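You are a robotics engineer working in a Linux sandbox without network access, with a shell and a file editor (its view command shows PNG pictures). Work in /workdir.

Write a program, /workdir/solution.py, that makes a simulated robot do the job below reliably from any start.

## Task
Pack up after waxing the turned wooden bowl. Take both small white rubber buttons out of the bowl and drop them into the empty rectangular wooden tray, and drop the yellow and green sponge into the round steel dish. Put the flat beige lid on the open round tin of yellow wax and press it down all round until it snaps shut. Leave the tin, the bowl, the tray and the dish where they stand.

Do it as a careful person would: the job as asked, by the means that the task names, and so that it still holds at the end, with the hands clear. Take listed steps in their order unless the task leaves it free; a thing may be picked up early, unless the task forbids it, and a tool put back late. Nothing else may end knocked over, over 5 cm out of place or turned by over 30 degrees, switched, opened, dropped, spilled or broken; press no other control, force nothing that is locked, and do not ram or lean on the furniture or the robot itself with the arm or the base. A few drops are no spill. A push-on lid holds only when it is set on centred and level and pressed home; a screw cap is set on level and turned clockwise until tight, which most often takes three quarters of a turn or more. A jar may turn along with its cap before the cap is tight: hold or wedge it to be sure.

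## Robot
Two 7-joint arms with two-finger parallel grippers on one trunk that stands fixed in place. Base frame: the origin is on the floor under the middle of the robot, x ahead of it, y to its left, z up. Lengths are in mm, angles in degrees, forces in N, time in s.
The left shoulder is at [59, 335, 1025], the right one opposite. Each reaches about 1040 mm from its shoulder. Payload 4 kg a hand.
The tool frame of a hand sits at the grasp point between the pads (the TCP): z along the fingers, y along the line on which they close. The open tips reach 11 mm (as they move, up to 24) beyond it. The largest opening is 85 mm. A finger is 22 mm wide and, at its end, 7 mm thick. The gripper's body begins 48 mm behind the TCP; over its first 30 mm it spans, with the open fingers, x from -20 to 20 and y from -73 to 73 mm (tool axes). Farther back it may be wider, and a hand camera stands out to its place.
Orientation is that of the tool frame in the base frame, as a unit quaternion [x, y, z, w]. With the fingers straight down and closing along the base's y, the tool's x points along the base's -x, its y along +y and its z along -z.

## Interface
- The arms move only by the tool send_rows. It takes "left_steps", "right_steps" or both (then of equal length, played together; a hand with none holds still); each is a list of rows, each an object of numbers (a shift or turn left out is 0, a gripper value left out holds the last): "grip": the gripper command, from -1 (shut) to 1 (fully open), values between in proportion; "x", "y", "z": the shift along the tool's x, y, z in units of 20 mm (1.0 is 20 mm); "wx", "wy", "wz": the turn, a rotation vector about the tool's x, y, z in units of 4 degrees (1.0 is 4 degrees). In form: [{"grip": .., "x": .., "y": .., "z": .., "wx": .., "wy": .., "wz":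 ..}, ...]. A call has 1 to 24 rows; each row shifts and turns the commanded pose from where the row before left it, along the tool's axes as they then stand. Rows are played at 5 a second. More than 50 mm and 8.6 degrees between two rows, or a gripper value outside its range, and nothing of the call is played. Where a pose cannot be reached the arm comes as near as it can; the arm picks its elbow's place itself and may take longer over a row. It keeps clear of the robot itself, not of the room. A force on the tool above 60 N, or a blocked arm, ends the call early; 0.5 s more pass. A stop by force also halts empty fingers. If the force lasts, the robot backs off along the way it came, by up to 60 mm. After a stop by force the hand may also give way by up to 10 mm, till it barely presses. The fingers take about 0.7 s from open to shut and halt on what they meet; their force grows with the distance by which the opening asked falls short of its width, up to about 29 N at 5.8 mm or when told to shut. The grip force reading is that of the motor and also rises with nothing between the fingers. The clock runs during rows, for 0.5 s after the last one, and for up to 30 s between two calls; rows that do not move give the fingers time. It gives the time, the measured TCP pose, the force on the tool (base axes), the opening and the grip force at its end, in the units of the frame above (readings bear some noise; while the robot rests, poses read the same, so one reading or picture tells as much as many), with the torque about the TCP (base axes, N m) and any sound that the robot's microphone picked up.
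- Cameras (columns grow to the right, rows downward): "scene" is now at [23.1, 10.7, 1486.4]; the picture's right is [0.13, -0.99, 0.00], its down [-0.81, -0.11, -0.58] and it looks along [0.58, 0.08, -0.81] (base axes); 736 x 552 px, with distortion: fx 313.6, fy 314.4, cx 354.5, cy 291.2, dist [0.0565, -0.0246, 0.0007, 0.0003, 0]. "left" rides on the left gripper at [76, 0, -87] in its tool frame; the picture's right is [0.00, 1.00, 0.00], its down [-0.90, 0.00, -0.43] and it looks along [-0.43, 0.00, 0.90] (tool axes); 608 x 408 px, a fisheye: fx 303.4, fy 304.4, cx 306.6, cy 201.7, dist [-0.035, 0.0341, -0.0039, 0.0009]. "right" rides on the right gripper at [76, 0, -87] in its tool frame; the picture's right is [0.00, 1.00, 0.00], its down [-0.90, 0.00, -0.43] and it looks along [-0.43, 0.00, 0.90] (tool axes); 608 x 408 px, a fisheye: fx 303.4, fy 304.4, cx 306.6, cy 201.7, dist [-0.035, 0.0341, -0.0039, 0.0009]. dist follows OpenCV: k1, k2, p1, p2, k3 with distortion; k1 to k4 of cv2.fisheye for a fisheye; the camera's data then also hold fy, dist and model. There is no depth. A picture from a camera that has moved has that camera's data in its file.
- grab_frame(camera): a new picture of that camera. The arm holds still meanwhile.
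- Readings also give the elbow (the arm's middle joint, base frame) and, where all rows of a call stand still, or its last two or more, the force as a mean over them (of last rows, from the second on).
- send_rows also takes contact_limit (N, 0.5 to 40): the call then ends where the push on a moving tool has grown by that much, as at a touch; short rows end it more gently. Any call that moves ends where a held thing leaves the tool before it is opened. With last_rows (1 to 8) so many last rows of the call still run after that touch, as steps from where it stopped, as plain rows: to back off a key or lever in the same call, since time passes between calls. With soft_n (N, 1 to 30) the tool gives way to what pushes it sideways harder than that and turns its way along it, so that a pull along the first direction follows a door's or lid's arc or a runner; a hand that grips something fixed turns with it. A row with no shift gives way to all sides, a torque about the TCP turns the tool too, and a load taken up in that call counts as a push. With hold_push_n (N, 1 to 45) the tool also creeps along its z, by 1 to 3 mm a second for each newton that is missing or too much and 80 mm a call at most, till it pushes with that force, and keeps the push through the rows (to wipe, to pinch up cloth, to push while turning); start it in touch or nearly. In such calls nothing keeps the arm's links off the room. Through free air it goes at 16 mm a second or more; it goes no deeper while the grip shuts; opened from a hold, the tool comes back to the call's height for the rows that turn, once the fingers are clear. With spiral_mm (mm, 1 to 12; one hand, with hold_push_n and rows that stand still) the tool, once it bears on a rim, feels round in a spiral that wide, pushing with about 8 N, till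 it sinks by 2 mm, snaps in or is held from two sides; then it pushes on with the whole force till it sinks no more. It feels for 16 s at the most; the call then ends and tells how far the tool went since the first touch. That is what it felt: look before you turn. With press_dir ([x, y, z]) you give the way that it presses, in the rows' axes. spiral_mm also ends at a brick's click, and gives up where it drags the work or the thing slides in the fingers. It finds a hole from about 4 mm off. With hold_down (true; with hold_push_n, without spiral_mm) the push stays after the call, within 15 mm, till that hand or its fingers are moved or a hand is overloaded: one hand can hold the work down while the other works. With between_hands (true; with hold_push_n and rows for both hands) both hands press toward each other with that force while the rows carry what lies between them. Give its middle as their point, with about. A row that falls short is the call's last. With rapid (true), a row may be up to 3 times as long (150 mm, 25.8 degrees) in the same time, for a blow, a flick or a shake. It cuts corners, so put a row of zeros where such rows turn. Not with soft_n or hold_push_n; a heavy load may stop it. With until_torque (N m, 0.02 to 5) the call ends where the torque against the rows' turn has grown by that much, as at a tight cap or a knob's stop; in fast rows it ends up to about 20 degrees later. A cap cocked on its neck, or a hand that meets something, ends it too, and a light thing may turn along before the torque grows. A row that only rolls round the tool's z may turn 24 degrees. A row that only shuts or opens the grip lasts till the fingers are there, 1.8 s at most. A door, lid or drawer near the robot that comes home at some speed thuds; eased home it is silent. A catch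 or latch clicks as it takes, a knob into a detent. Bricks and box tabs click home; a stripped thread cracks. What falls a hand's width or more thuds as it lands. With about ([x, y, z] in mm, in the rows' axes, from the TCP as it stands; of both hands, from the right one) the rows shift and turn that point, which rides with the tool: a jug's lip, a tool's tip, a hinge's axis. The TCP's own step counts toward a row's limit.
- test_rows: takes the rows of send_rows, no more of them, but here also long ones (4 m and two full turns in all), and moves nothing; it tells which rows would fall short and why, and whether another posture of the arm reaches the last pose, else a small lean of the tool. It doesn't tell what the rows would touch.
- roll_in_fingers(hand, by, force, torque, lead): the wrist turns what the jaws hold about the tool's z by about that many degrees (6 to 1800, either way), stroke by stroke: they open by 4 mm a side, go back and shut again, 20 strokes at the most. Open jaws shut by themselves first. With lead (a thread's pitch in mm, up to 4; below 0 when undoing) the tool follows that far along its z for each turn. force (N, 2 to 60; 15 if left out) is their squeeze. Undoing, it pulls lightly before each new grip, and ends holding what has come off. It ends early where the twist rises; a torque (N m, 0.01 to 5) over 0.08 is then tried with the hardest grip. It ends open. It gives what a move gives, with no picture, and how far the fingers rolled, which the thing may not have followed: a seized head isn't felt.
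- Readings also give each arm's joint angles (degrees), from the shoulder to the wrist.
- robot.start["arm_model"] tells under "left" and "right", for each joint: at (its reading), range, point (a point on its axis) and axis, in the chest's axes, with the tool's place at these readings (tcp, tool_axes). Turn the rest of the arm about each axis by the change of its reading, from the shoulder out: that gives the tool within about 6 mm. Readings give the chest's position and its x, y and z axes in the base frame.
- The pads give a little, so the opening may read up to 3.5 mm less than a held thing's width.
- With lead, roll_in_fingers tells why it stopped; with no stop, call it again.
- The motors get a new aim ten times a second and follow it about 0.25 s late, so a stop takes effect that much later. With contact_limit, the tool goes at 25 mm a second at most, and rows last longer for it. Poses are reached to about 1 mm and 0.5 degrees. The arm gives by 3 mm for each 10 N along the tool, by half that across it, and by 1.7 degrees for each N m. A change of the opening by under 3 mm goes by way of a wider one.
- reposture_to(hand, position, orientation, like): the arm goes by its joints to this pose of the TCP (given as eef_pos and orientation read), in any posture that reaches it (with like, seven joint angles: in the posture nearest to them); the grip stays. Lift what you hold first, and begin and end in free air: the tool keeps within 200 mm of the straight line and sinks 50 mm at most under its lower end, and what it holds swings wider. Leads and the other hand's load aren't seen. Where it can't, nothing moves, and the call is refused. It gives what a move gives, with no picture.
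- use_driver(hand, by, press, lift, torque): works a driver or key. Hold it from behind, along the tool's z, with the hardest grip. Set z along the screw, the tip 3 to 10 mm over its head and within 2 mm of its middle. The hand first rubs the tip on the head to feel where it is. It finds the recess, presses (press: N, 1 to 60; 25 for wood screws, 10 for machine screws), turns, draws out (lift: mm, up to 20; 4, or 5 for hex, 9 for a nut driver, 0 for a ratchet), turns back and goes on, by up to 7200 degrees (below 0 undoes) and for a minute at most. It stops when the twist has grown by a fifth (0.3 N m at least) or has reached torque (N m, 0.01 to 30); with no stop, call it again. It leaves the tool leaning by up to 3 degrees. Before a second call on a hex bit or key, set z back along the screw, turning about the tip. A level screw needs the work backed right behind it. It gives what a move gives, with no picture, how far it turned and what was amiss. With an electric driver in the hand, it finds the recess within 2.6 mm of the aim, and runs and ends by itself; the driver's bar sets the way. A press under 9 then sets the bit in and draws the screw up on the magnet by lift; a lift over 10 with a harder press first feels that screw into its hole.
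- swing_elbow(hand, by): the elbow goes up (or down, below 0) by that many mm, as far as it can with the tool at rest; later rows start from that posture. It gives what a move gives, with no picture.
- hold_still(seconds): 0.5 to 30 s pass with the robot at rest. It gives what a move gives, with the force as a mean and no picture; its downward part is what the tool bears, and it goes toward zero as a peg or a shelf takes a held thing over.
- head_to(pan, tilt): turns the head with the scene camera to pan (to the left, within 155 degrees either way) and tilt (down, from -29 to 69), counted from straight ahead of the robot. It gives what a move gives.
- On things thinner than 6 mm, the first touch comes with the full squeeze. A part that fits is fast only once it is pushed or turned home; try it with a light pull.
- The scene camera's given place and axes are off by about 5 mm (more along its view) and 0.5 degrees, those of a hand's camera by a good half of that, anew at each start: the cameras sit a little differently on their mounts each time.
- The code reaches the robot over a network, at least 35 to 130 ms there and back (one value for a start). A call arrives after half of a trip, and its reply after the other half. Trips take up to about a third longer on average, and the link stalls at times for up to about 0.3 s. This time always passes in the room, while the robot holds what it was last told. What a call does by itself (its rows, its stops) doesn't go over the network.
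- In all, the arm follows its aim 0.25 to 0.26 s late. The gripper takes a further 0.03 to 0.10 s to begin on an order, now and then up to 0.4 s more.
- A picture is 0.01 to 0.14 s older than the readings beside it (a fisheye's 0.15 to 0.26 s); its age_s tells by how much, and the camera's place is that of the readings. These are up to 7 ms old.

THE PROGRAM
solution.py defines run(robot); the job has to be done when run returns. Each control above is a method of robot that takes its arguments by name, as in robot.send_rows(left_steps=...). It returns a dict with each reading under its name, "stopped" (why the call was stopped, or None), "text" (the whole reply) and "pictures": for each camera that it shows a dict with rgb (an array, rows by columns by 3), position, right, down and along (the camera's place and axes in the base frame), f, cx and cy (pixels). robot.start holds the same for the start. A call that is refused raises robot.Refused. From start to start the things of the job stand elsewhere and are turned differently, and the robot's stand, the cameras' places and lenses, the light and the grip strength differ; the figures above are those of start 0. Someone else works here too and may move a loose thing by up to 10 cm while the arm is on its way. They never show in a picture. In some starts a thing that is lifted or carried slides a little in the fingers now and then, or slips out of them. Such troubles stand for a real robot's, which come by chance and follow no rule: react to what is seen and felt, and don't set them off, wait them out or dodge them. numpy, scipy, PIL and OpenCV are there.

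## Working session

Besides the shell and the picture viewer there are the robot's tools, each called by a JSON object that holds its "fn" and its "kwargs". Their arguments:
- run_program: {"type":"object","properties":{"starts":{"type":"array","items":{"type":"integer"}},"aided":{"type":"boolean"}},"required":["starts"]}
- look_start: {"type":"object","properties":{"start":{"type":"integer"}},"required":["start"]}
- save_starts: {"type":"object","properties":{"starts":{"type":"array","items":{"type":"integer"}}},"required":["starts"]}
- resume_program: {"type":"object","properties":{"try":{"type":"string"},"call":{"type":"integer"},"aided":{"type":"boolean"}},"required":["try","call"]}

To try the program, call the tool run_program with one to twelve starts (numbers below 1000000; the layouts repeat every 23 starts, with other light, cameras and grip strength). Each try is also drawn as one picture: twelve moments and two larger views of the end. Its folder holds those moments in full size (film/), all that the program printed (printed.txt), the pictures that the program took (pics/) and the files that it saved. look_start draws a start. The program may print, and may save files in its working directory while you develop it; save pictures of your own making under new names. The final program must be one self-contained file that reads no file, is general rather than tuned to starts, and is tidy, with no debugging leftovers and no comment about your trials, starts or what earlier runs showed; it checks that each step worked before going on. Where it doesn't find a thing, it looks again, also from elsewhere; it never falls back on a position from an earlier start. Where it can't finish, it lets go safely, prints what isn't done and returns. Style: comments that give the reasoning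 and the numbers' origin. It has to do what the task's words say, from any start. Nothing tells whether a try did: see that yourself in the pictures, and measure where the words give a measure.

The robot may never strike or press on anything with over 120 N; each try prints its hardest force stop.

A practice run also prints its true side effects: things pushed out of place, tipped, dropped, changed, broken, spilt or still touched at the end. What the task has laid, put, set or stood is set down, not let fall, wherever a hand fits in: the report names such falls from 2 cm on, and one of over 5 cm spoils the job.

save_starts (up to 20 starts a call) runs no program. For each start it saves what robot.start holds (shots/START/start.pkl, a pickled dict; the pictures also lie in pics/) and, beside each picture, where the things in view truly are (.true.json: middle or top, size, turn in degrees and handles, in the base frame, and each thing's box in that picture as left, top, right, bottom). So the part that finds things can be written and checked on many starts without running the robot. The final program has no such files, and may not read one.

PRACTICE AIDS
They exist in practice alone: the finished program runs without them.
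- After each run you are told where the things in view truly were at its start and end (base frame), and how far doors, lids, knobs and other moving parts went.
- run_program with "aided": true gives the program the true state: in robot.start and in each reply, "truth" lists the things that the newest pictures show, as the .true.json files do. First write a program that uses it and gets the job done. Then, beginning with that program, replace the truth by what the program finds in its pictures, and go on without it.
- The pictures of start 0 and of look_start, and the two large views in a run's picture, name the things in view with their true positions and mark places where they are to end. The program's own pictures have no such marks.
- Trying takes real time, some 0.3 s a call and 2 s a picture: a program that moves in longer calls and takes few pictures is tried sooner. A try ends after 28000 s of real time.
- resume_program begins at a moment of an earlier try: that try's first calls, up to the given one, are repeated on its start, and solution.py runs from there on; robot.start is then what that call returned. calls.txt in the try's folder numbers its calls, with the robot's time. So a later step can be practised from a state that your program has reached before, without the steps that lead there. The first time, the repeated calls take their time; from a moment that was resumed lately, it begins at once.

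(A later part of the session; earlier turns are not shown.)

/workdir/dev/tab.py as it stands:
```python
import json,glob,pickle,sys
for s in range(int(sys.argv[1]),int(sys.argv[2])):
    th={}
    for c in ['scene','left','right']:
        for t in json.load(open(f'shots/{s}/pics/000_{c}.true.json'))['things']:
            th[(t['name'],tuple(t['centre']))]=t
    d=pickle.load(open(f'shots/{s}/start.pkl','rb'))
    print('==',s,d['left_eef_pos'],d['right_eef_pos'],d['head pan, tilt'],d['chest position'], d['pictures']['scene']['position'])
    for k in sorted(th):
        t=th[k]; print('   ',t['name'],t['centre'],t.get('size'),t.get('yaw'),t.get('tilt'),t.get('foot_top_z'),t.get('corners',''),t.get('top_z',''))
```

```bash
cd /workdir; python3 dev/tab.py 20 40 | grep -v -e plywood -e button\ \\[ | cut -c1-150; cat > dev/mont.py <<'E'
import pickle,sys,cv2,numpy as np
def mont(ims,cols,path):
    h=max(i.shape[0] for i in ims); w=max(i.shape[1] for i in ims)
    rows=(len(ims)+cols-1)//cols
    M=np.zeros((rows*h,cols*w,3),np.uint8)
    for k,i in enumerate(ims):
        M[k//cols*h:k//cols*h+i.shape[0],k%cols*w:k%cols*w+i.shape[1]]=i
    cv2.imwrite(path,M[...,::-1])
if __name__=='__main__':
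    for name,ss in (('a',range(0,6)),('b',range(6,12)),('c',range(12,18)),('d',range(18,24))):
        ims=[]
        for s in ss:
            d=pickle.load(open(f'shots/{s}/start.pkl','rb'))
            im=d['pictures']['scene']['rgb'].copy()
            cv2.putText(im,str(s),(10,540),0,1,(255,255,0),2)
            ims.append(im)
        mont(ims,3,f'view/m_{name}.png')
E
python3 dev/mont.py
```

```text
== 20 [410.1, 207.9, 1117.4] [344.0, -152.2, 1198.0] [12.6, 34.7] [0.1, 0.0, 1024.8] [  33.    19.9 1522.1]
    button tray [622.0, 559.0, 863.0] [170.0, 110.0, 26.0] -78.0 0 [850.0, 876.0]  
    cherry bowl blank [630.0, -150.0, 882.0] [159.0, 159.0, 65.0] -90.0 0 [850.0, 915.0]  
    steel parts dish [824.0, -152.0, 873.0] [152.0, 148.0, 45.0] 168.0 0 [850.0, 895.0]  
    tin of beeswax polish [617.0, -145.0, 927.0] [90.0, 90.0, 23.0] 110.0 0 [915.0, 938.0]  
    turned cherry bowl [750.0, 100.0, 882.0] [204.0, 199.0, 63.0] -90.0 0 [850.0, 913.0]  
    waxing sponge [750.0, 82.0, 870.0] None None None None [[770.0, 55.0, 868.0], [770.0, 109.0, 868.0], [730.0, 109.0, 868.0], [730.0, 55.0, 868.0]] 
== 21 [398.2, 229.4, 1109.2] [358.2, -114.5, 1169.6] [4.8, 41.1] [0.0, -0.1, 1024.8] [  30.7    7.4 1512.2]
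    button tray [540.0, 400.0, 863.0] [170.0, 110.0, 26.0] -179.0 0 [850.0, 876.0]  
    cherry bowl blank [580.0, -100.0, 882.0] [159.0, 159.0, 65.0] -90.0 0 [850.0, 915.0]  
    steel parts dish [780.0, -120.0, 873.0] [152.0, 148.0, 45.0] -90.0 0 [850.0, 895.0]  
    tin of beeswax polish [555.0, -100.0, 927.0] [90.0, 90.0, 23.0] -90.0 0 [915.0, 938.0]  
    turned cherry bowl [700.0, 150.0, 882.0] [204.0, 199.0, 63.0] -90.0 0 [850.0, 913.0]  
    wax tin lid [530.0, -290.0, 855.0] [94.0, 94.0, 10.0] -90.0 0 [850.0, 860.0]  
    waxing sponge [700.0, 132.0, 870.0] None None None None [[720.0, 105.0, 868.0], [720.0, 159.0, 868.0], [680.0, 159.0, 868.0], [680.0, 105.0, 868.0
== 22 [420.5, 185.7, 1133.1] [422.8, -180.7, 1134.2] [14.3, 37.9] [-0.1, 0.1, 1024.8] [  30.4   22.  1517. ]
    button tray [557.0, 377.0, 863.0] [170.0, 110.0, 26.0] 97.0 0 [850.0, 876.0]  
    cherry bowl blank [630.0, -150.0, 882.0] [159.0, 159.0, 65.0] -90.0 0 [850.0, 915.0]  
    steel parts dish [830.0, -170.0, 873.0] [152.0, 148.0, 45.0] -90.0 0 [850.0, 895.0]  
    tin of beeswax polish [622.0, -135.0, 927.0] [90.0, 90.0, 23.0] 6.0 0 [915.0, 938.0]  
    turned cherry bowl [750.0, 100.0, 882.0] [204.0, 199.0, 63.0] -90.0 0 [850.0, 913.0]  
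    wax tin lid [580.0, -340.0, 855.0] [94.0, 94.0, 10.0] -90.0 0 [850.0, 860.0]  
    waxing sponge [750.0, 82.0, 870.0] None None None None [[770.0, 55.0, 868.0], [770.0, 109.0, 868.0], [730.0, 109.0, 868.0], [730.0, 55.0, 868.0]] 
== 23 [428.4, 166.9, 1135.4] [443.5, -122.4, 1086.7] [14.4, 41.1] [0.1, -0.2, 1024.8] [  28.2   21.6 1512.1]
    button tray [581.0, 534.0, 863.0] [170.0, 110.0, 26.0] 89.0 0 [850.0, 876.0]  
    cherry bowl blank [580.0, -100.0, 882.0] [159.0, 159.0, 65.0] -90.0 0 [850.0, 915.0]  
    steel parts dish [771.0, -133.0, 873.0] [152.0, 148.0, 45.0] -115.0 0 [850.0, 895.0]  
    tin of beeswax polish [584.0, -123.0, 927.0] [90.0, 90.0, 23.0] -99.0 0 [915.0, 938.0]  
    turned cherry bowl [700.0, 150.0, 882.0] [204.0, 199.0, 63.0] -90.0 0 [850.0, 913.0]  
    wax tin lid [530.0, -290.0, 855.0] [94.0, 94.0, 10.0] -90.0 0 [850.0, 860.0]  
    waxing sponge [700.0, 132.0, 870.0] None None None None [[720.0, 105.0, 868.0], [720.0, 159.0, 868.0], [680.0, 159.0, 868.0], [680.0, 105.0, 868.0
== 24 [423.2, 179.3, 1157.2] [414.4, -199.5, 1120.9] [5.6, 39.4] [-0.1, 0.0, 1024.8] [  31.7    8.7 1514.8]
    button tray [601.0, 391.0, 863.0] [170.0, 110.0, 26.0] -70.0 0 [850.0, 876.0]  
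    cherry bowl blank [680.0, -150.0, 882.0] [159.0, 159.0, 65.0] -90.0 0 [850.0, 915.0]  
    steel parts dish [880.0, -170.0, 873.0] [152.0, 148.0, 45.0] -90.0 0 [850.0, 895.0]  
    tin of beeswax polish [663.0, -154.0, 927.0] [90.0, 90.0, 23.0] -178.0 0 [915.0, 938.0]  
    wax tin lid [630.0, -340.0, 855.0] [94.0, 94.0, 10.0] -90.0 0 [850.0, 860.0]  
    waxing sponge [800.0, 82.0, 870.0] None None None None [[820.0, 55.0, 868.0], [820.0, 109.0, 868.0], [780.0, 109.0, 868.0], [780.0, 55.0, 868.0]] 
== 25 [421.9, 182.8, 1116.8] [312.3, -570.8, 1123.2] [9.7, 37.7] [0.1, 0.0, 1024.7] [  32.1   15.  1517.4]
    button tray [641.0, 402.0, 863.0] [170.0, 110.0, 26.0] 91.0 0 [850.0, 876.0]  
    steel parts dish [802.0, -113.0, 873.0] [152.0, 148.0, 45.0] -90.0 0 [850.0, 895.0]  
    tin of beeswax polish [645.0, -148.0, 927.0] [90.0, 90.0, 23.0] 96.0 0 [915.0, 938.0]  
    turned cherry bowl [750.0, 100.0, 882.0] [204.0, 199.0, 63.0] -90.0 0 [850.0, 913.0]  
    wax tin lid [580.0, -340.0, 855.0] [94.0, 94.0, 10.0] -90.0 0 [850.0, 860.0]  
    waxing sponge [750.0, 82.0, 870.0] None None None None [[770.0, 55.0, 868.0], [770.0, 109.0, 868.0], [730.0, 109.0, 868.0], [730.0, 55.0, 868.0]] 
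== 26 [334.0, 173.4, 1193.2] [407.1, -213.4, 1124.6] [9.0, 35.6] [0.0, -0.0, 1024.8] [  33.5   14.1 1520.7]
    button tray [627.0, 396.0, 863.0] [170.0, 110.0, 26.0] 160.0 0 [850.0, 876.0]  
    cherry bowl blank [630.0, -150.0, 882.0] [159.0, 159.0, 65.0] -90.0 0 [850.0, 915.0]  
    steel parts dish [830.0, -170.0, 873.0] [152.0, 148.0, 45.0] -90.0 0 [850.0, 895.0]  
    tin of beeswax polish [609.0, -129.0, 927.0] [90.0, 90.0, 23.0] -87.0 0 [915.0, 938.0]  
    wax tin lid [580.0, -340.0, 855.0] [94.0, 94.0, 10.0] -90.0 0 [850.0, 860.0]  
    waxing sponge [750.0, 82.0, 870.0] None None None None [[770.0, 55.0, 868.0], [770.0, 109.0, 868.0], [730.0, 109.0, 868.0], [730.0, 55.0, 868.0]] 
== 27 [392.5, 239.2, 1172.9] [334.7, -545.5, 1086.3] [18.0, 46.2] [-0.0, 0.0, 1024.8] [  22.8   25.6 1504.6]
    button tray [635.0, 584.0, 863.0] [170.0, 110.0, 26.0] -107.0 0 [850.0, 876.0]  
    steel parts dish [858.0, -71.0, 873.0] [152.0, 148.0, 45.0] 81.0 0 [850.0, 895.0]  
    tin of beeswax polish [674.0, -77.0, 927.0] [90.0, 90.0, 23.0] 9.0 0 [915.0, 938.0]  
    waxing sponge [800.0, 132.0, 870.0] None None None None [[820.0, 105.0, 868.0], [820.0, 159.0, 868.0], [780.0, 159.0, 868.0], [780.0, 105.0, 868.0
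== 28 [396.4, 233.1, 1185.1] [328.8, -554.2, 1176.7] [12.8, 36.3] [0.0, -0.1, 1024.9] [  31.9   20.  1519.5]
    button tray [692.0, 447.0, 863.0] [170.0, 110.0, 26.0] -1.0 0 [850.0, 876.0]  
    steel parts dish [830.0, -120.0, 873.0] [152.0, 148.0, 45.0] -90.0 0 [850.0, 895.0]  
    tin of beeswax polish [628.0, -96.0, 927.0] [90.0, 90.0, 23.0] -147.0 0 [915.0, 938.0]  
    waxing sponge [750.0, 132.0, 870.0] None None None None [[770.0, 105.0, 868.0], [770.0, 159.0, 868.0], [730.0, 159.0, 868.0], [730.0, 105.0, 868.0
== 29 [431.9, 157.8, 1131.7] [332.6, -175.8, 1194.3] [4.8, 42.6] [0.1, -0.1, 1025.0] [  29.5    7.2 1510. ]
    button tray [691.0, 347.0, 863.0] [170.0, 110.0, 26.0] 21.0 0 [850.0, 876.0]  
    cherry bowl blank [630.0, -150.0, 882.0] [159.0, 159.0, 65.0] -90.0 0 [850.0, 915.0]  
    steel parts dish [818.0, -197.0, 873.0] [152.0, 148.0, 45.0] 83.0 0 [850.0, 895.0]  
    tin of beeswax polish [650.0, -146.0, 927.0] [90.0, 90.0, 23.0] -10.0 0 [915.0, 938.0]  
    turned cherry bowl [750.0, 100.0, 882.0] [204.0, 199.0, 63.0] -90.0 0 [850.0, 913.0]  
    wax tin lid [580.0, -340.0, 855.0] [94.0, 94.0, 10.0] -90.0 0 [850.0, 860.0]  
    waxing sponge [750.0, 82.0, 870.0] None None None None [[770.0, 55.0, 868.0], [770.0, 109.0, 868.0], [730.0, 109.0, 868.0], [730.0, 55.0, 868.0]] 
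== 30 [332.0, 176.8, 1203.3] [426.8, -170.7, 1123.2] [8.5, 46.2] [-0.1, -0.2, 1024.9] [  25.9   12.2 1504.6]
    button tray [559.0, 512.0, 863.0] [170.0, 110.0, 26.0] 49.0 0 [850.0, 876.0]  
    cherry bowl blank [580.0, -150.0, 882.0] [159.0, 159.0, 65.0] -90.0 0 [850.0, 915.0]  
    steel parts dish [780.0, -170.0, 873.0] [152.0, 148.0, 45.0] -90.0 0 [850.0, 895.0]  
    tin of beeswax polish [601.0, -139.0, 927.0] [90.0, 90.0, 23.0] 73.0 0 [915.0, 938.0]  
    wax tin lid [530.0, -340.0, 855.0] [94.0, 94.0, 10.0] -90.0 0 [850.0, 860.0]  
    waxing sponge [700.0, 82.0, 870.0] None None None None [[720.0, 55.0, 868.0], [720.0, 109.0, 868.0], [680.0, 109.0, 868.0], [680.0, 55.0, 868.0]] 
== 31 [345.4, 149.3, 1197.7] [420.6, -186.1, 1112.9] [14.0, 54.5] [0.0, 0.0, 1024.7] [  16.5   18.1 1493.2]
    button tray [559.0, 380.0, 863.0] [170.0, 110.0, 26.0] 70.0 0 [850.0, 876.0]  
    cherry bowl blank [630.0, -150.0, 882.0] [159.0, 159.0, 65.0] -90.0 0 [850.0, 915.0]  
    steel parts dish [812.0, -211.0, 873.0] [152.0, 148.0, 45.0] -95.0 0 [850.0, 895.0]  
    tin of beeswax polish [654.0, -157.0, 927.0] [90.0, 90.0, 23.0] 162.0 0 [915.0, 938.0]  
    wax tin lid [580.0, -340.0, 855.0] [94.0, 94.0, 10.0] -90.0 0 [850.0, 860.0]  
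    waxing sponge [750.0, 82.0, 870.0] None None None None [[770.0, 55.0, 868.0], [770.0, 109.0, 868.0], [730.0, 109.0, 868.0], [730.0, 55.0, 868.0]] 
== 32 [424.1, 178.3, 1113.5] [405.8, -216.0, 1152.9] [8.5, 55.2] [-0.0, 0.1, 1024.9] [  17.1   11.  1492.2]
    button tray [607.0, 406.0, 863.0] [170.0, 110.0, 26.0] 96.0 0 [850.0, 876.0]  
    cherry bowl blank [580.0, -150.0, 882.0] [159.0, 159.0, 65.0] -90.0 0 [850.0, 915.0]  
    steel parts dish [765.0, -149.0, 873.0] [152.0, 148.0, 45.0] 165.0 0 [850.0, 895.0]  
    tin of beeswax polish [596.0, -142.0, 927.0] [90.0, 90.0, 23.0] 62.0 0 [915.0, 938.0]  
    turned cherry bowl [700.0, 100.0, 882.0] [204.0, 199.0, 63.0] -90.0 0 [850.0, 913.0]  
    wax tin lid [530.0, -340.0, 855.0] [94.0, 94.0, 10.0] -90.0 0 [850.0, 860.0]  
    waxing sponge [700.0, 82.0, 870.0] None None None None [[720.0, 55.0, 868.0], [720.0, 109.0, 868.0], [680.0, 109.0, 868.0], [680.0, 55.0, 868.0]] 
== 33 [328.3, 183.4, 1195.6] [324.2, -558.0, 1086.5] [17.9, 52.2] [0.0, -0.0, 1024.6] [  17.3   23.7 1496.2]
    button tray [603.0, 400.0, 863.0] [170.0, 110.0, 26.0] 83.0 0 [850.0, 876.0]  
    steel parts dish [882.0, -151.0, 873.0] [152.0, 148.0, 45.0] 179.0 0 [850.0, 895.0]  
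    tin of beeswax polish [675.0, -82.0, 927.0] [90.0, 90.0, 23.0] -27.0 0 [915.0, 938.0]  
    waxing sponge [800.0, 132.0, 870.0] None None None None [[820.0, 105.0, 868.0], [820.0, 159.0, 868.0], [780.0, 159.0, 868.0], [780.0, 105.0, 868.0
== 34 [421.8, 183.4, 1130.8] [415.9, -196.3, 1115.3] [10.6, 34.6] [-0.3, 0.0, 1024.8] [  33.6   16.7 1522.1]
    button tray [596.0, 416.0, 863.0] [170.0, 110.0, 26.0] 106.0 0 [850.0, 876.0]  
    cherry bowl blank [630.0, -150.0, 882.0] [159.0, 159.0, 65.0] -90.0 0 [850.0, 915.0]  
    steel parts dish [812.0, -180.0, 873.0] [152.0, 148.0, 45.0] 84.0 0 [850.0, 895.0]  
    tin of beeswax polish [611.0, -138.0, 927.0] [90.0, 90.0, 23.0] 85.0 0 [915.0, 938.0]  
    turned cherry bowl [750.0, 100.0, 882.0] [204.0, 199.0, 63.0] -90.0 0 [850.0, 913.0]  
    wax tin lid [580.0, -340.0, 855.0] [94.0, 94.0, 10.0] -90.0 0 [850.0, 860.0]  
    waxing sponge [750.0, 82.0, 870.0] None None None None [[770.0, 55.0, 868.0], [770.0, 109.0, 868.0], [730.0, 109.0, 868.0], [730.0, 55.0, 868.0]] 
== 35 [354.8, 124.9, 1198.0] [297.9, -586.9, 1180.7] [-4.8, 41.0] [0.1, -0.2, 1024.8] [  30.7   -7.2 1512.3]
    button tray [616.0, 362.0, 863.0] [170.0, 110.0, 26.0] -82.0 0 [850.0, 876.0]  
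    steel parts dish [836.0, -154.0, 873.0] [152.0, 148.0, 45.0] -1.0 0 [850.0, 895.0]  
    tin of beeswax polish [634.0, -201.0, 927.0] [90.0, 90.0, 23.0] -138.0 0 [915.0, 938.0]  
    waxing sponge [750.0, 32.0, 870.0] None None None None [[770.0, 5.0, 868.0], [770.0, 59.0, 868.0], [730.0, 59.0, 868.0], [730.0, 5.0, 868.0]] 883.
== 36 [409.4, 210.1, 1124.5] [430.5, -161.5, 1086.5] [9.2, 45.9] [-0.1, -0.1, 1024.8] [  26.    13.3 1505. ]
    button tray [627.0, 354.0, 863.0] [170.0, 110.0, 26.0] -104.0 0 [850.0, 876.0]  
    cherry bowl blank [580.0, -150.0, 882.0] [159.0, 159.0, 65.0] -90.0 0 [850.0, 915.0]  
    steel parts dish [780.0, -170.0, 873.0] [152.0, 148.0, 45.0] -90.0 0 [850.0, 895.0]  
    tin of beeswax polish [555.0, -150.0, 927.0] [90.0, 90.0, 23.0] -90.0 0 [915.0, 938.0]  
    turned cherry bowl [700.0, 100.0, 882.0] [204.0, 199.0, 63.0] -90.0 0 [850.0, 913.0]  
    wax tin lid [530.0, -340.0, 855.0] [94.0, 94.0, 10.0] -90.0 0 [850.0, 860.0]  
    waxing sponge [700.0, 82.0, 870.0] None None None None [[720.0, 55.0, 868.0], [720.0, 109.0, 868.0], [680.0, 109.0, 868.0], [680.0, 55.0, 868.0]] 
== 37 [418.9, 189.3, 1152.8] [347.5, -144.0, 1175.8] [12.7, 37.7] [0.0, -0.1, 1024.9] [  31.1   19.6 1517.3]
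    button tray [584.0, 462.0, 863.0] [170.0, 110.0, 26.0] 78.0 0 [850.0, 876.0]  
    cherry bowl blank [680.0, -100.0, 882.0] [159.0, 159.0, 65.0] -90.0 0 [850.0, 915.0]  
    steel parts dish [887.0, -175.0, 873.0] [152.0, 148.0, 45.0] -2.0 0 [850.0, 895.0]  
    tin of beeswax polish [702.0, -111.0, 927.0] [90.0, 90.0, 23.0] -176.0 0 [915.0, 938.0]  
    wax tin lid [630.0, -290.0, 855.0] [94.0, 94.0, 10.0] -90.0 0 [850.0, 860.0]  
    waxing sponge [800.0, 132.0, 870.0] None None None None [[820.0, 105.0, 868.0], [820.0, 159.0, 868.0], [780.0, 159.0, 868.0], [780.0, 105.0, 868.0
== 38 [352.3, 131.7, 1166.9] [295.5, -588.9, 1156.4] [3.2, 38.4] [-0.1, 0.2, 1025.0] [  32.7    5.  1516.3]
    button tray [556.0, 371.0, 863.0] [170.0, 110.0, 26.0] 45.0 0 [850.0, 876.0]  
    steel parts dish [823.0, -231.0, 873.0] [152.0, 148.0, 45.0] 14.0 0 [850.0, 895.0]  
    tin of beeswax polish [643.0, -189.0, 927.0] [90.0, 90.0, 23.0] -22.0 0 [915.0, 938.0]  
    waxing sponge [750.0, 32.0, 870.0] None None None None [[770.0, 5.0, 868.0], [770.0, 59.0, 868.0], [730.0, 59.0, 868.0], [730.0, 5.0, 868.0]] 883.
== 39 [339.8, 161.2, 1179.9] [311.1, -571.6, 1111.2] [12.4, 35.5] [0.1, -0.3, 1024.9] [  32.5   19.5 1520.8]
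    button tray [589.0, 441.0, 863.0] [170.0, 110.0, 26.0] -93.0 0 [850.0, 876.0]  
    steel parts dish [819.0, -153.0, 873.0] [152.0, 148.0, 45.0] 13.0 0 [850.0, 895.0]  
    tin of beeswax polish [644.0, -158.0, 927.0] [90.0, 90.0, 23.0] 164.0 0 [915.0, 938.0]  
    wax tin lid [580.0, -340.0, 855.0] [94.0, 94.0, 10.0] -90.0 0 [850.0, 860.0]  
    waxing sponge [750.0, 82.0, 870.0] None None None None [[770.0, 55.0, 868.0], [770.0, 109.0, 868.0], [730.0, 109.0, 868.0], [730.0, 55.0, 868.0]] 
```

View /workdir/view/m_a.png

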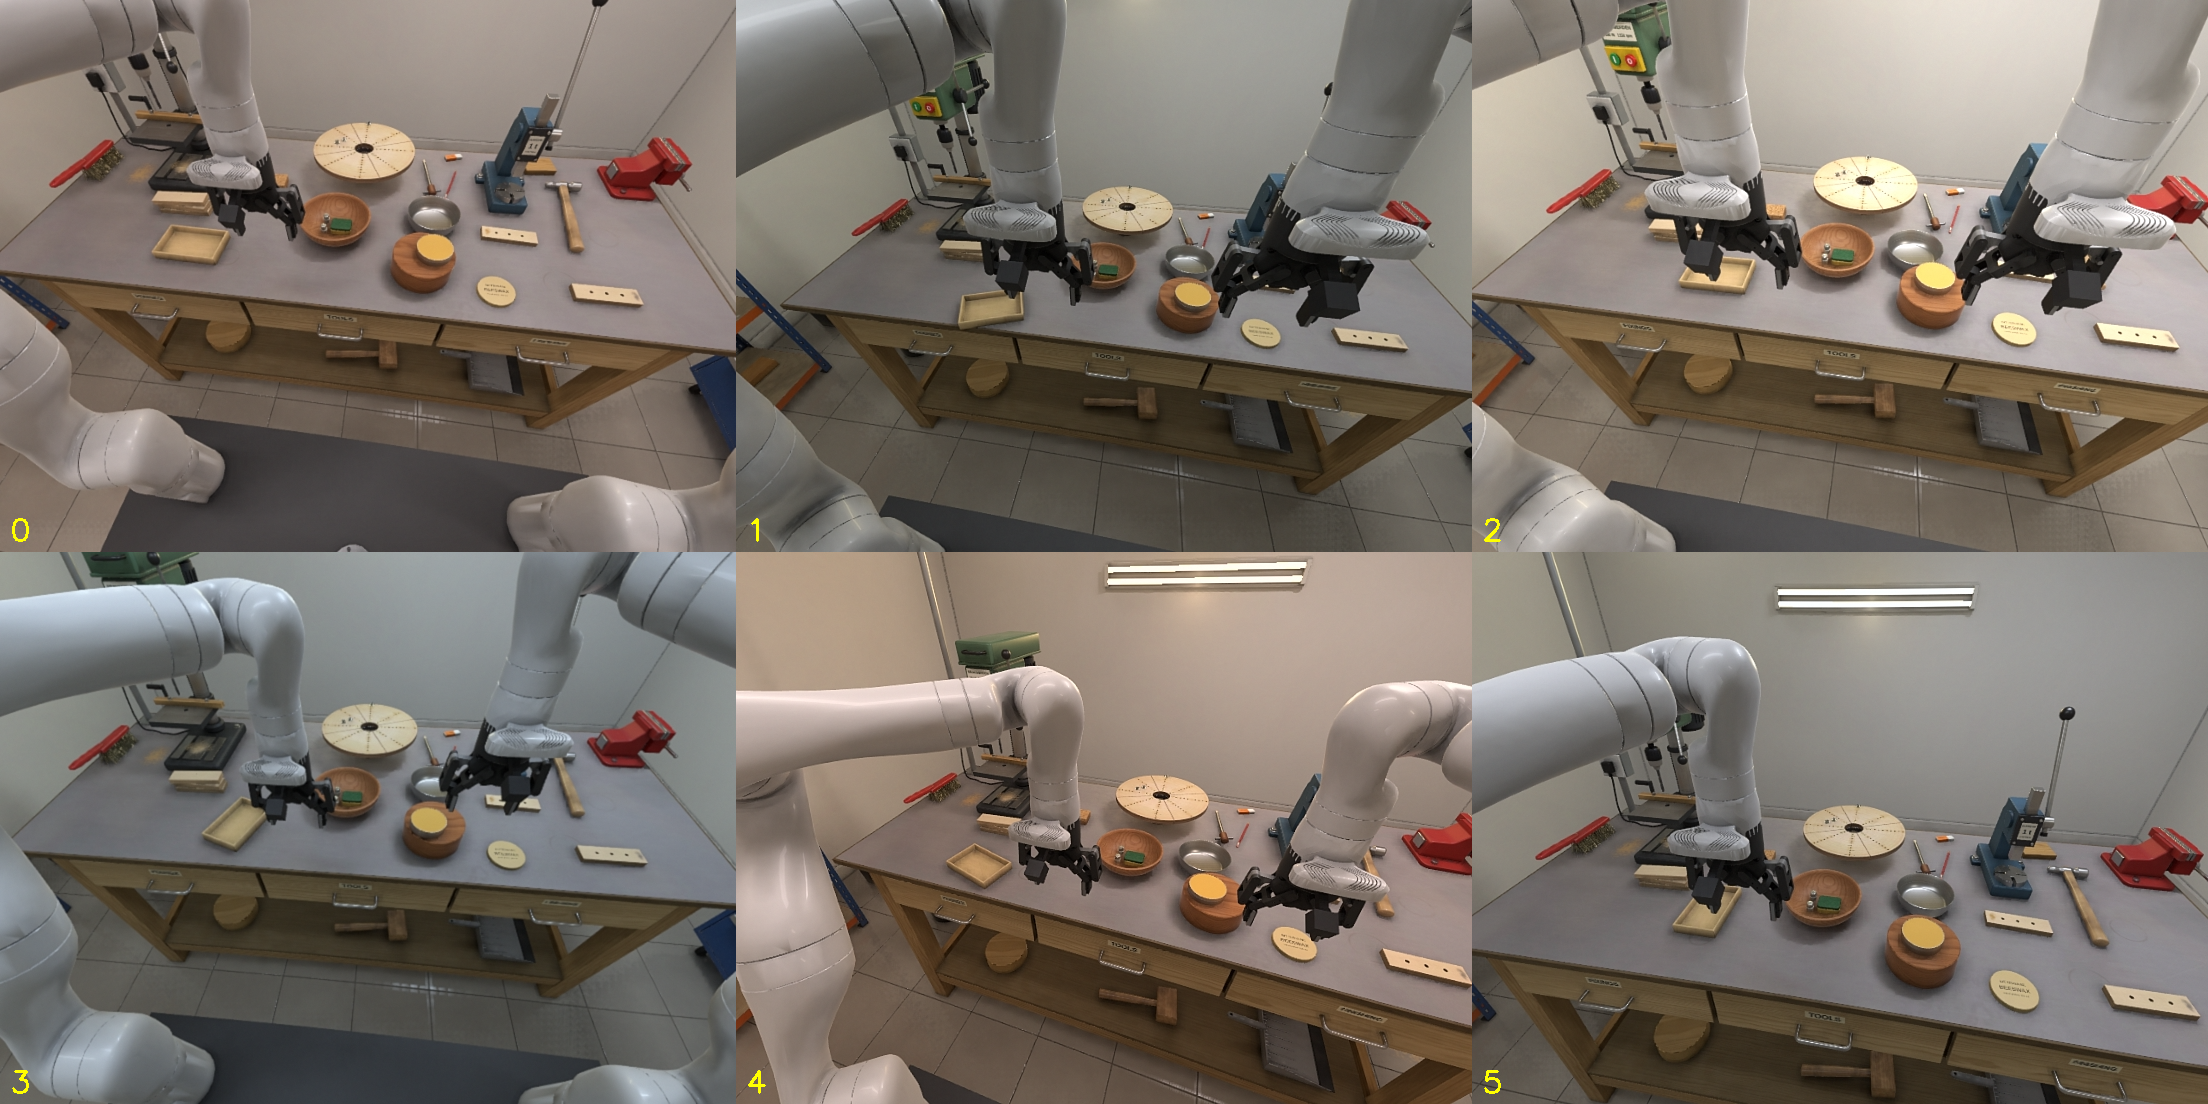

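View /workdir/view/m_b.png

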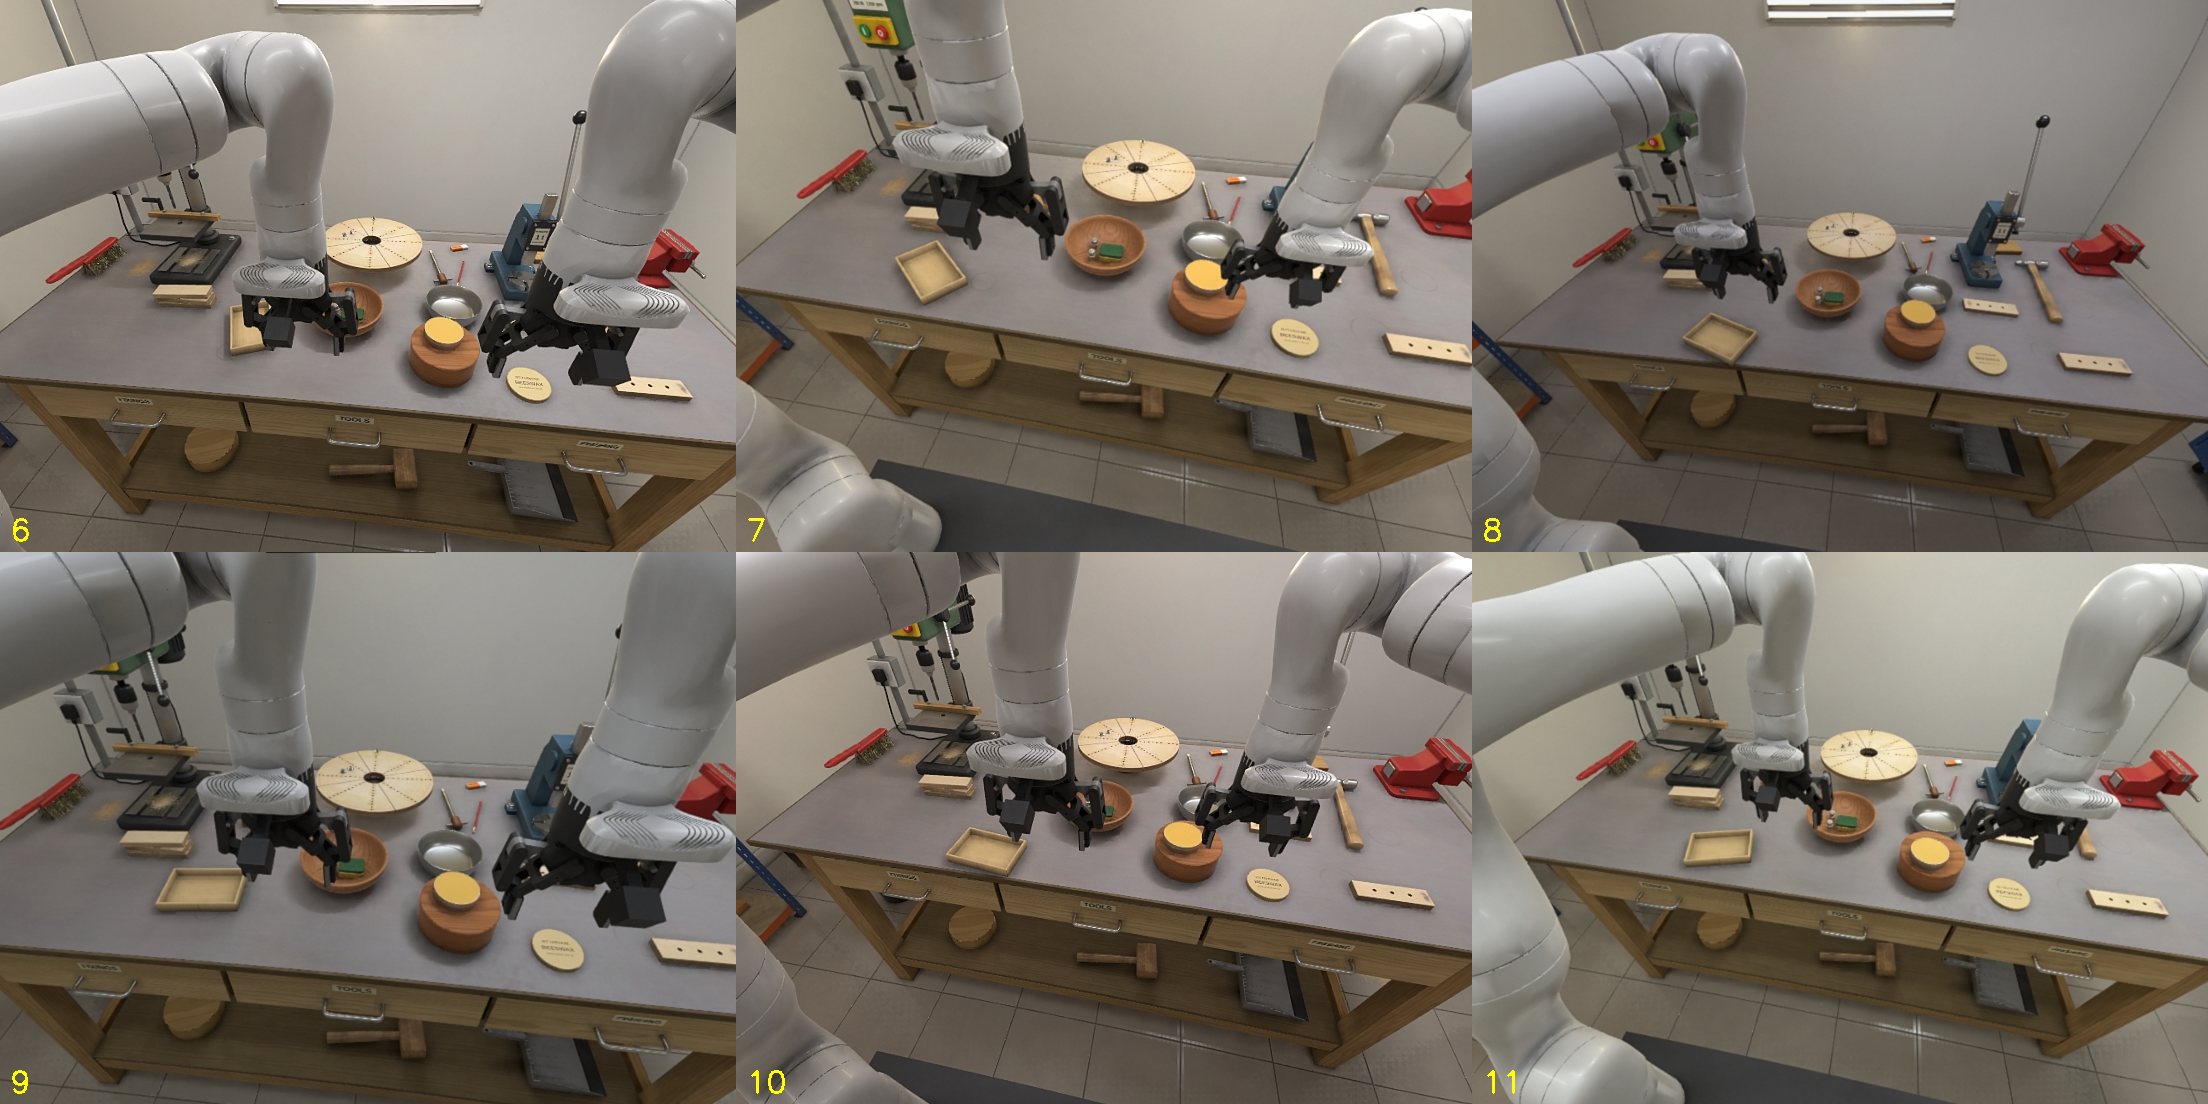

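```bash
cd /workdir; cat > dev/base.py <<'E'
import numpy as np, cv2, pickle, time
from scipy.spatial.transform import Rotation as Rot
np.set_printoptions(precision=1,suppress=True,linewidth=200)
SH={'left':np.array([59.,335,1025]),'right':np.array([59.,-335,1025])}
def frame(az,tilt,roll=0):
    "tool pointing down, tips leaning by tilt toward azimuth az; roll about own z"
    R0=np.array([[-1.,0,0],[0,1,0],[0,0,-1]])
    return Rot.from_euler('z',az,degrees=True).as_matrix()@Rot.from_euler('y',-tilt,degrees=True).as_matrix()@R0@Rot.from_euler('z',roll,degrees=True).as_matrix()
def az_to(h,p):
    d=np.array(p)-SH[h]; return np.degrees(np.arctan2(d[1],d[0]))
class Bot:
    def __init__(s,robot):
        s.r=robot; s.last=robot.start; s.n=0; s.truth={}; s.upd(robot.start)
    def upd(s,rep):
        s.last=rep
        if rep.get('truth'):
            s.lasttruth=rep['truth']
        return rep
    def pose(s,h):
        return np.array(s.last[h+'_eef_pos'],float),Rot.from_quat(s.last[h+'_orientation']).as_matrix()
    def rows(s,p0,R0,p1,R1,n,grip=None):
        rv=Rot.from_matrix(R0.T@R1).as_rotvec()/n
        out=[];R=R0
        for i in range(n):
            d=R.T@((p1-p0)/n)/20; w=np.degrees(rv)/4
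            row=dict(x=d[0],y=d[1],z=d[2],wx=w[0],wy=w[1],wz=w[2])
            row={k:float(v) for k,v in row.items()}
            if grip is not None: row['grip']=float(grip)
            out.append(row); R=R@Rot.from_rotvec(rv).as_matrix()
        return out
    def move(s,goals,step=40,turn=7,grip=None,verbose=True,**kw):
        n=1
        G={}
        for h,(p,R) in goals.items():
            p0,R0=s.pose(h); R=R0 if R is None else R; p=np.array(p,float)
            G[h]=(p,R)
            n=max(n,int(np.ceil(np.linalg.norm(p-p0)/step)),int(np.ceil(np.degrees(Rot.from_matrix(R0.T@R).magnitude())/turn)))
        rows={h:s.rows(*s.pose(h),*G[h],n,(grip.get(h) if isinstance(grip,dict) else grip)) for h in G}
        for i in range(0,n,24):
            rep=s.upd(s.r.send_rows(**{h+'_steps':rows[h][i:i+24] for h in G},**kw))
            if rep['stopped']: break
        if verbose:
            for h in G:
                p,R=s.pose(h)
                print(f"t={rep['clock']} {h} at",p,'err',p-G[h][0],np.degrees(Rot.from_matrix(R.T@G[h][1]).as_rotvec()),'F',rep[h+'_wrist_force'],'w',rep[h+'_grip_width'],rep[h+'_grasp_force'],'stop',rep['stopped'],'pics',list(rep.get('pictures',{})))
        return rep
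    def go(s,h,p,R=None,**kw): return s.move({h:(p,R)},**kw)
    def grip(s,h,g,n=1):
        rep=s.upd(s.r.send_rows(**{h+'_steps':[{'grip':float(g)}]*n}))
        print('grip',h,g,'->',rep[h+'_grip_width'],rep[h+'_grasp_force'],rep[h+'_eef_pos'],rep[h+'_wrist_force'],rep['stopped'])
        return rep
    def snap(s,cam,name=None):
        rep=s.r.grab_frame(camera=cam)
        pic=dict(rep['pictures'][cam]); pic['truth']=rep.get('truth')
        for k in s.last:
            if k not in ('pictures','truth'): pic['_'+k]=rep.get(k,s.last[k])
        s.n+=1
        pickle.dump(pic,open(f'snap_{s.n:02d}_{cam}_{name}.pkl','wb'))
        cv2.imwrite(f'snap_{s.n:02d}_{cam}_{name}.png',pic['rgb'][...,::-1])
        s.rep=rep
        return pic
def find(truth,name):
    if isinstance(truth,dict): truth=truth.get('things',truth)
    return [t for t in truth if name in t['name']]
E
cat > dev/e1.py <<'E'
def run(robot):
    import os
    print(os.getcwd(), os.path.exists('/workdir/dev'))
    print(robot.start.keys()); print(robot.start['truth'])
    b=Bot(robot)
    T=robot.start['truth']
    bowl=np.array([700,150,850.]); lid=np.array([530,-290,855.]); tin=np.array([584,-123,938.])
    az=az_to('left',bowl)
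    rep=b.move({'left':(bowl+[-20,0,200],frame(az,15)),'right':(lid+[0,0,200],frame(0,0))})
    print(rep['text']); print(rep.keys())
    b.snap('left','bowl_hi'); print(b.rep.keys(), b.rep['text'])
    b.snap('right','lid_hi')
    b.move({'left':(bowl+[0,20,90],frame(az,15)),'right':(lid+[0,0,70],frame(0,0))})
    b.snap('left','bowl_lo'); b.snap('right','lid_lo')
    b.move({'left':(bowl+[-60,20,110],frame(az,35)),'right':(lid+[-40,0,60],frame(0,35))})
    b.snap('left','bowl_t'); b.snap('right','lid_t')
    b.move({'left':(bowl+[-100,250,200],frame(0,10)),'right':(lid+[0,0,160],frame(0,0))})
    b.snap('left','tray')
    b.go('right',tin+[0,0,70],frame(20,0))
    b.snap('right','tin')
    b.go('right',tin+[-60,0,40],frame(20,35))
    b.snap('right','tin_t')
    b.go('right',[740,-140,1000],frame(15,25))
    b.snap('right','dish')
    b.snap('scene','s')
    print(b.last['text'])
E
cat dev/base.py dev/e1.py > solution.py
```

```text
(no output)
```

{"fn": "run_program", "kwargs": {"starts": [0], "aided": true}}

```text
start 0: the program ran to its end; ended at 16 s after 18 calls; force stops 0; side effects: none; picture: runs/003_start0/film.png
truly, at the start (base frame, mm): tin of beeswax polish middle [584.0, -123.0, 927.0], turned -99.0 degrees; rubber gripping button middle [678.0, 180.0, 874.0], turned -90.0 degrees; button tray middle [581.0, 534.0, 863.0], turned 89.0 degrees; rubber gripping button middle [722.0, 180.0, 874.0], turned -90.0 degrees; waxing sponge middle [700.0, 132.0, 870.0]; steel parts dish middle [771.0, -133.0, 873.0], turned -115.0 degrees; turned cherry bowl middle [700.0, 150.0, 882.0], turned -90.0 degrees; drilled plywood strip middle [550.0, -550.0, 858.0], turned -90.0 degrees; cherry bowl blank middle [580.0, -100.0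, 882.0], turned -90.0 degrees
truly, at the end (base frame, mm): tin of beeswax polish middle [584.0, -123.0, 927.0], turned -99.0 degrees; rubber gripping button middle [678.0, 180.0, 874.0], turned -90.0 degrees; button tray middle [581.0, 534.0, 863.0], turned 89.0 degrees; rubber gripping button middle [722.0, 180.0, 874.0], turned -90.0 degrees; waxing sponge middle [700.0, 132.0, 870.0]; steel parts dish middle [771.0, -133.0, 873.0], turned -115.0 degrees; cherry bowl blank middle [580.0, -100.0, 882.0], turned -90.0 degrees; drilled plywood strip middle [735.0, -350.0, 858.0], turned -94.0 degrees; long chuck key middle [996.0, -123.0, 859.0], turned -82.0 degrees; pencil middle [970.0, -200.0, 854.0], turned -15.0 degrees; press ram middle [899.0, -360.0, 1054.0], slid to 0.0 (shut 0.0, open 29.0); fourth plywood jaw middle [960.0, 13.0, 935.0], slid to -0.0 (shut 0.0, open 18.0); slotted anvil plate middle [885.0, -361.0, 898.0], turned to 0.0 degrees (shut 0.0, open 270.0); wax tin lid middle [530.0, -290.0, 855.0], turned -90.0 degrees; undrilled plywood strip middle [736.0, 628.0, 888.0], turned -85.0 degrees; undrilled plywood strip middle [734.0, 624.0, 873.0], turned -93.0 degrees
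truly, parts that move: third plywood jaw slides from 0 (shut) to 18 (open) mm: 0 at the start, 0 to 0 on the way, 0 at the end; fourth plywood jaw slides from 0 (shut) to 18 (open) mm: -0 at the start, -0 to -0 on the way, -0 at the end; tool drawer slides from 0 (shut) to 330 (open) mm: 0 at the start, 0 to 0 on the way, 0 at the end; second plywood jaw slides from 0 (shut) to 18 (open) mm: 0 at the start, 0 to 0 on the way, 0 at the end; finishing drawer slides from 0 (shut) to 330 (open) mm: 0 at the start, 0 to 0 on the way, 0 at the end; chuck pinion turns from 0 (shut) to 3240 (open) degrees: 0 at the start, 0 to 0 on the way, 0 at the end; fixings drawer slides from 0 (shut) to 330 (open) mm: 0 at the start, 0 to 0 on the way, 0 at the end; press ram slides from 0 (shut) to 29 (open) mm: 0 at the start, 0 to 0 on the way, 0 at the end
, 54.4]
dict_keys(['stopped', 'text', 'clock', 'left_eef_pos', 'left_orientation', 'left_wrist_force', 'left_ft_torque', 'left_grip_width', 'left_grasp_force', 'left_joint angles', 'left_elbow', 'right_eef_pos', 'right_orientation', 'right_wrist_force', 'right_ft_torque', 'right_grip_width', 'right_grasp_force', 'right_joint angles', 'right_elbow', "left joints allow a turn about the tool's z of", "right joints allow a turn about the tool's z of", 'chest position', 'chest axes', 'head pan, tilt', 'truth', 'pictures'])
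dict_keys(['stopped', 'text', 'taken', 'truth', 'pictures']) taken
t=5.5 left at [699.  169.  938.5] err [-1.  -1.  -1.5] [-0.1 -0.1 -0.1] F [0.1, 0.6, -0.1] w 85.1 0.1 stop None pics []
t=5.5 right at [ 530.7 -289.5  922.2] err [ 0.7  0.5 -2.8] [0. 0. 0.] F [0.4, 0.1, 0.5] w 85.3 0.1 stop None pics []
t=7.6 left at [641.1 170.3 962.2] err [1.1 0.3 2.2] [ 0.   0.1 -0.1] F [0.5, 0.1, 0.5] w 85.1 0.0 stop None pics []
t=7.6 right at [ 491.1 -290.5  916.9] err [ 1.1 -0.5  1.9] [-0.1 -0.1  0. ] F [0.6, 0.5, 0.2] w 85.3 0.0 stop None pics []
t=10.3 left at [ 599.   398.8 1049.3] err [-1.  -1.2 -0.7] [-0.2 -0.   0.1] F [0.1, 0.5, 0.1] w 85.1 0.0 stop None pics []
t=10.3 right at [ 529.6 -288.9 1015.2] err [-0.4  1.1  0.2] [-0.2 -0.1  0.1] F [0.3, 0.7, -0.5] w 85.3 0.1 stop None pics []
t=11.9 right at [ 585.8 -123.  1009.1] err [1.8 0.  1.1] [ 0.3  0.1 -0.2] F [0.1, -0.4, -0.6] w 85.3 0.0 stop None pics []
t=13.9 right at [ 523.2 -123.2  977.4] err [-0.8 -0.2 -0.6] [0.1 0.1 0.4] F [0.5, 0.1, -0.7] w 85.3 0.0 stop None pics []
t=15.7 right at [ 739.4 -142.6  998.1] err [-0.6 -2.6 -1.9] [ 0.2 -0.3 -0.3] F [-0.1, 0.8, 0.0] w 85.3 0.1 stop None pics []
clock: 15.7
left_eef_pos: [599.2, 398.7, 1049.1]
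left_orientation: [-0.002, 0.996, -0.001, 0.087]
left_wrist_force: [-0.3, 1.0, -0.8]
left_ft_torque: [-0.04, -0.01, -0.01]
left_grip_width: 85.1
left_grasp_force: 0.0
left_joint angles: [-30.2, 30.1, -38.2, 73.0, 19.3, 73.0, 173.2]
left_elbow: [235.6, 439.9, 1391.2]
right_eef_pos: [739.4, -142.6, 998.1]
right_orientation: [-0.125, 0.969, 0.03, 0.212]
right_wrist_force: [-0.1, 0.8, 0.0]
right_ft_torque: [0.01, 0.0, -0.01]
right_grip_width: 85.3
right_grasp_force: 0.1
right_joint angles: [41.8, 49.0, 61.8, 64.6, -53.5, 65.6, -151.6]
right_elbow: [306.8, -122.5, 1295.4]
right joints allow a turn about the tool's z of: [30.0, -360.0]
chest position: [-0.1, 0.1, 1024.8]
chest axes: [[1.0, 0.0, 0.0], [0.0, 1.0, 0.0], [0.0, 0.0, 1.0]]
head pan, tilt: [7.8, 54.4]
```

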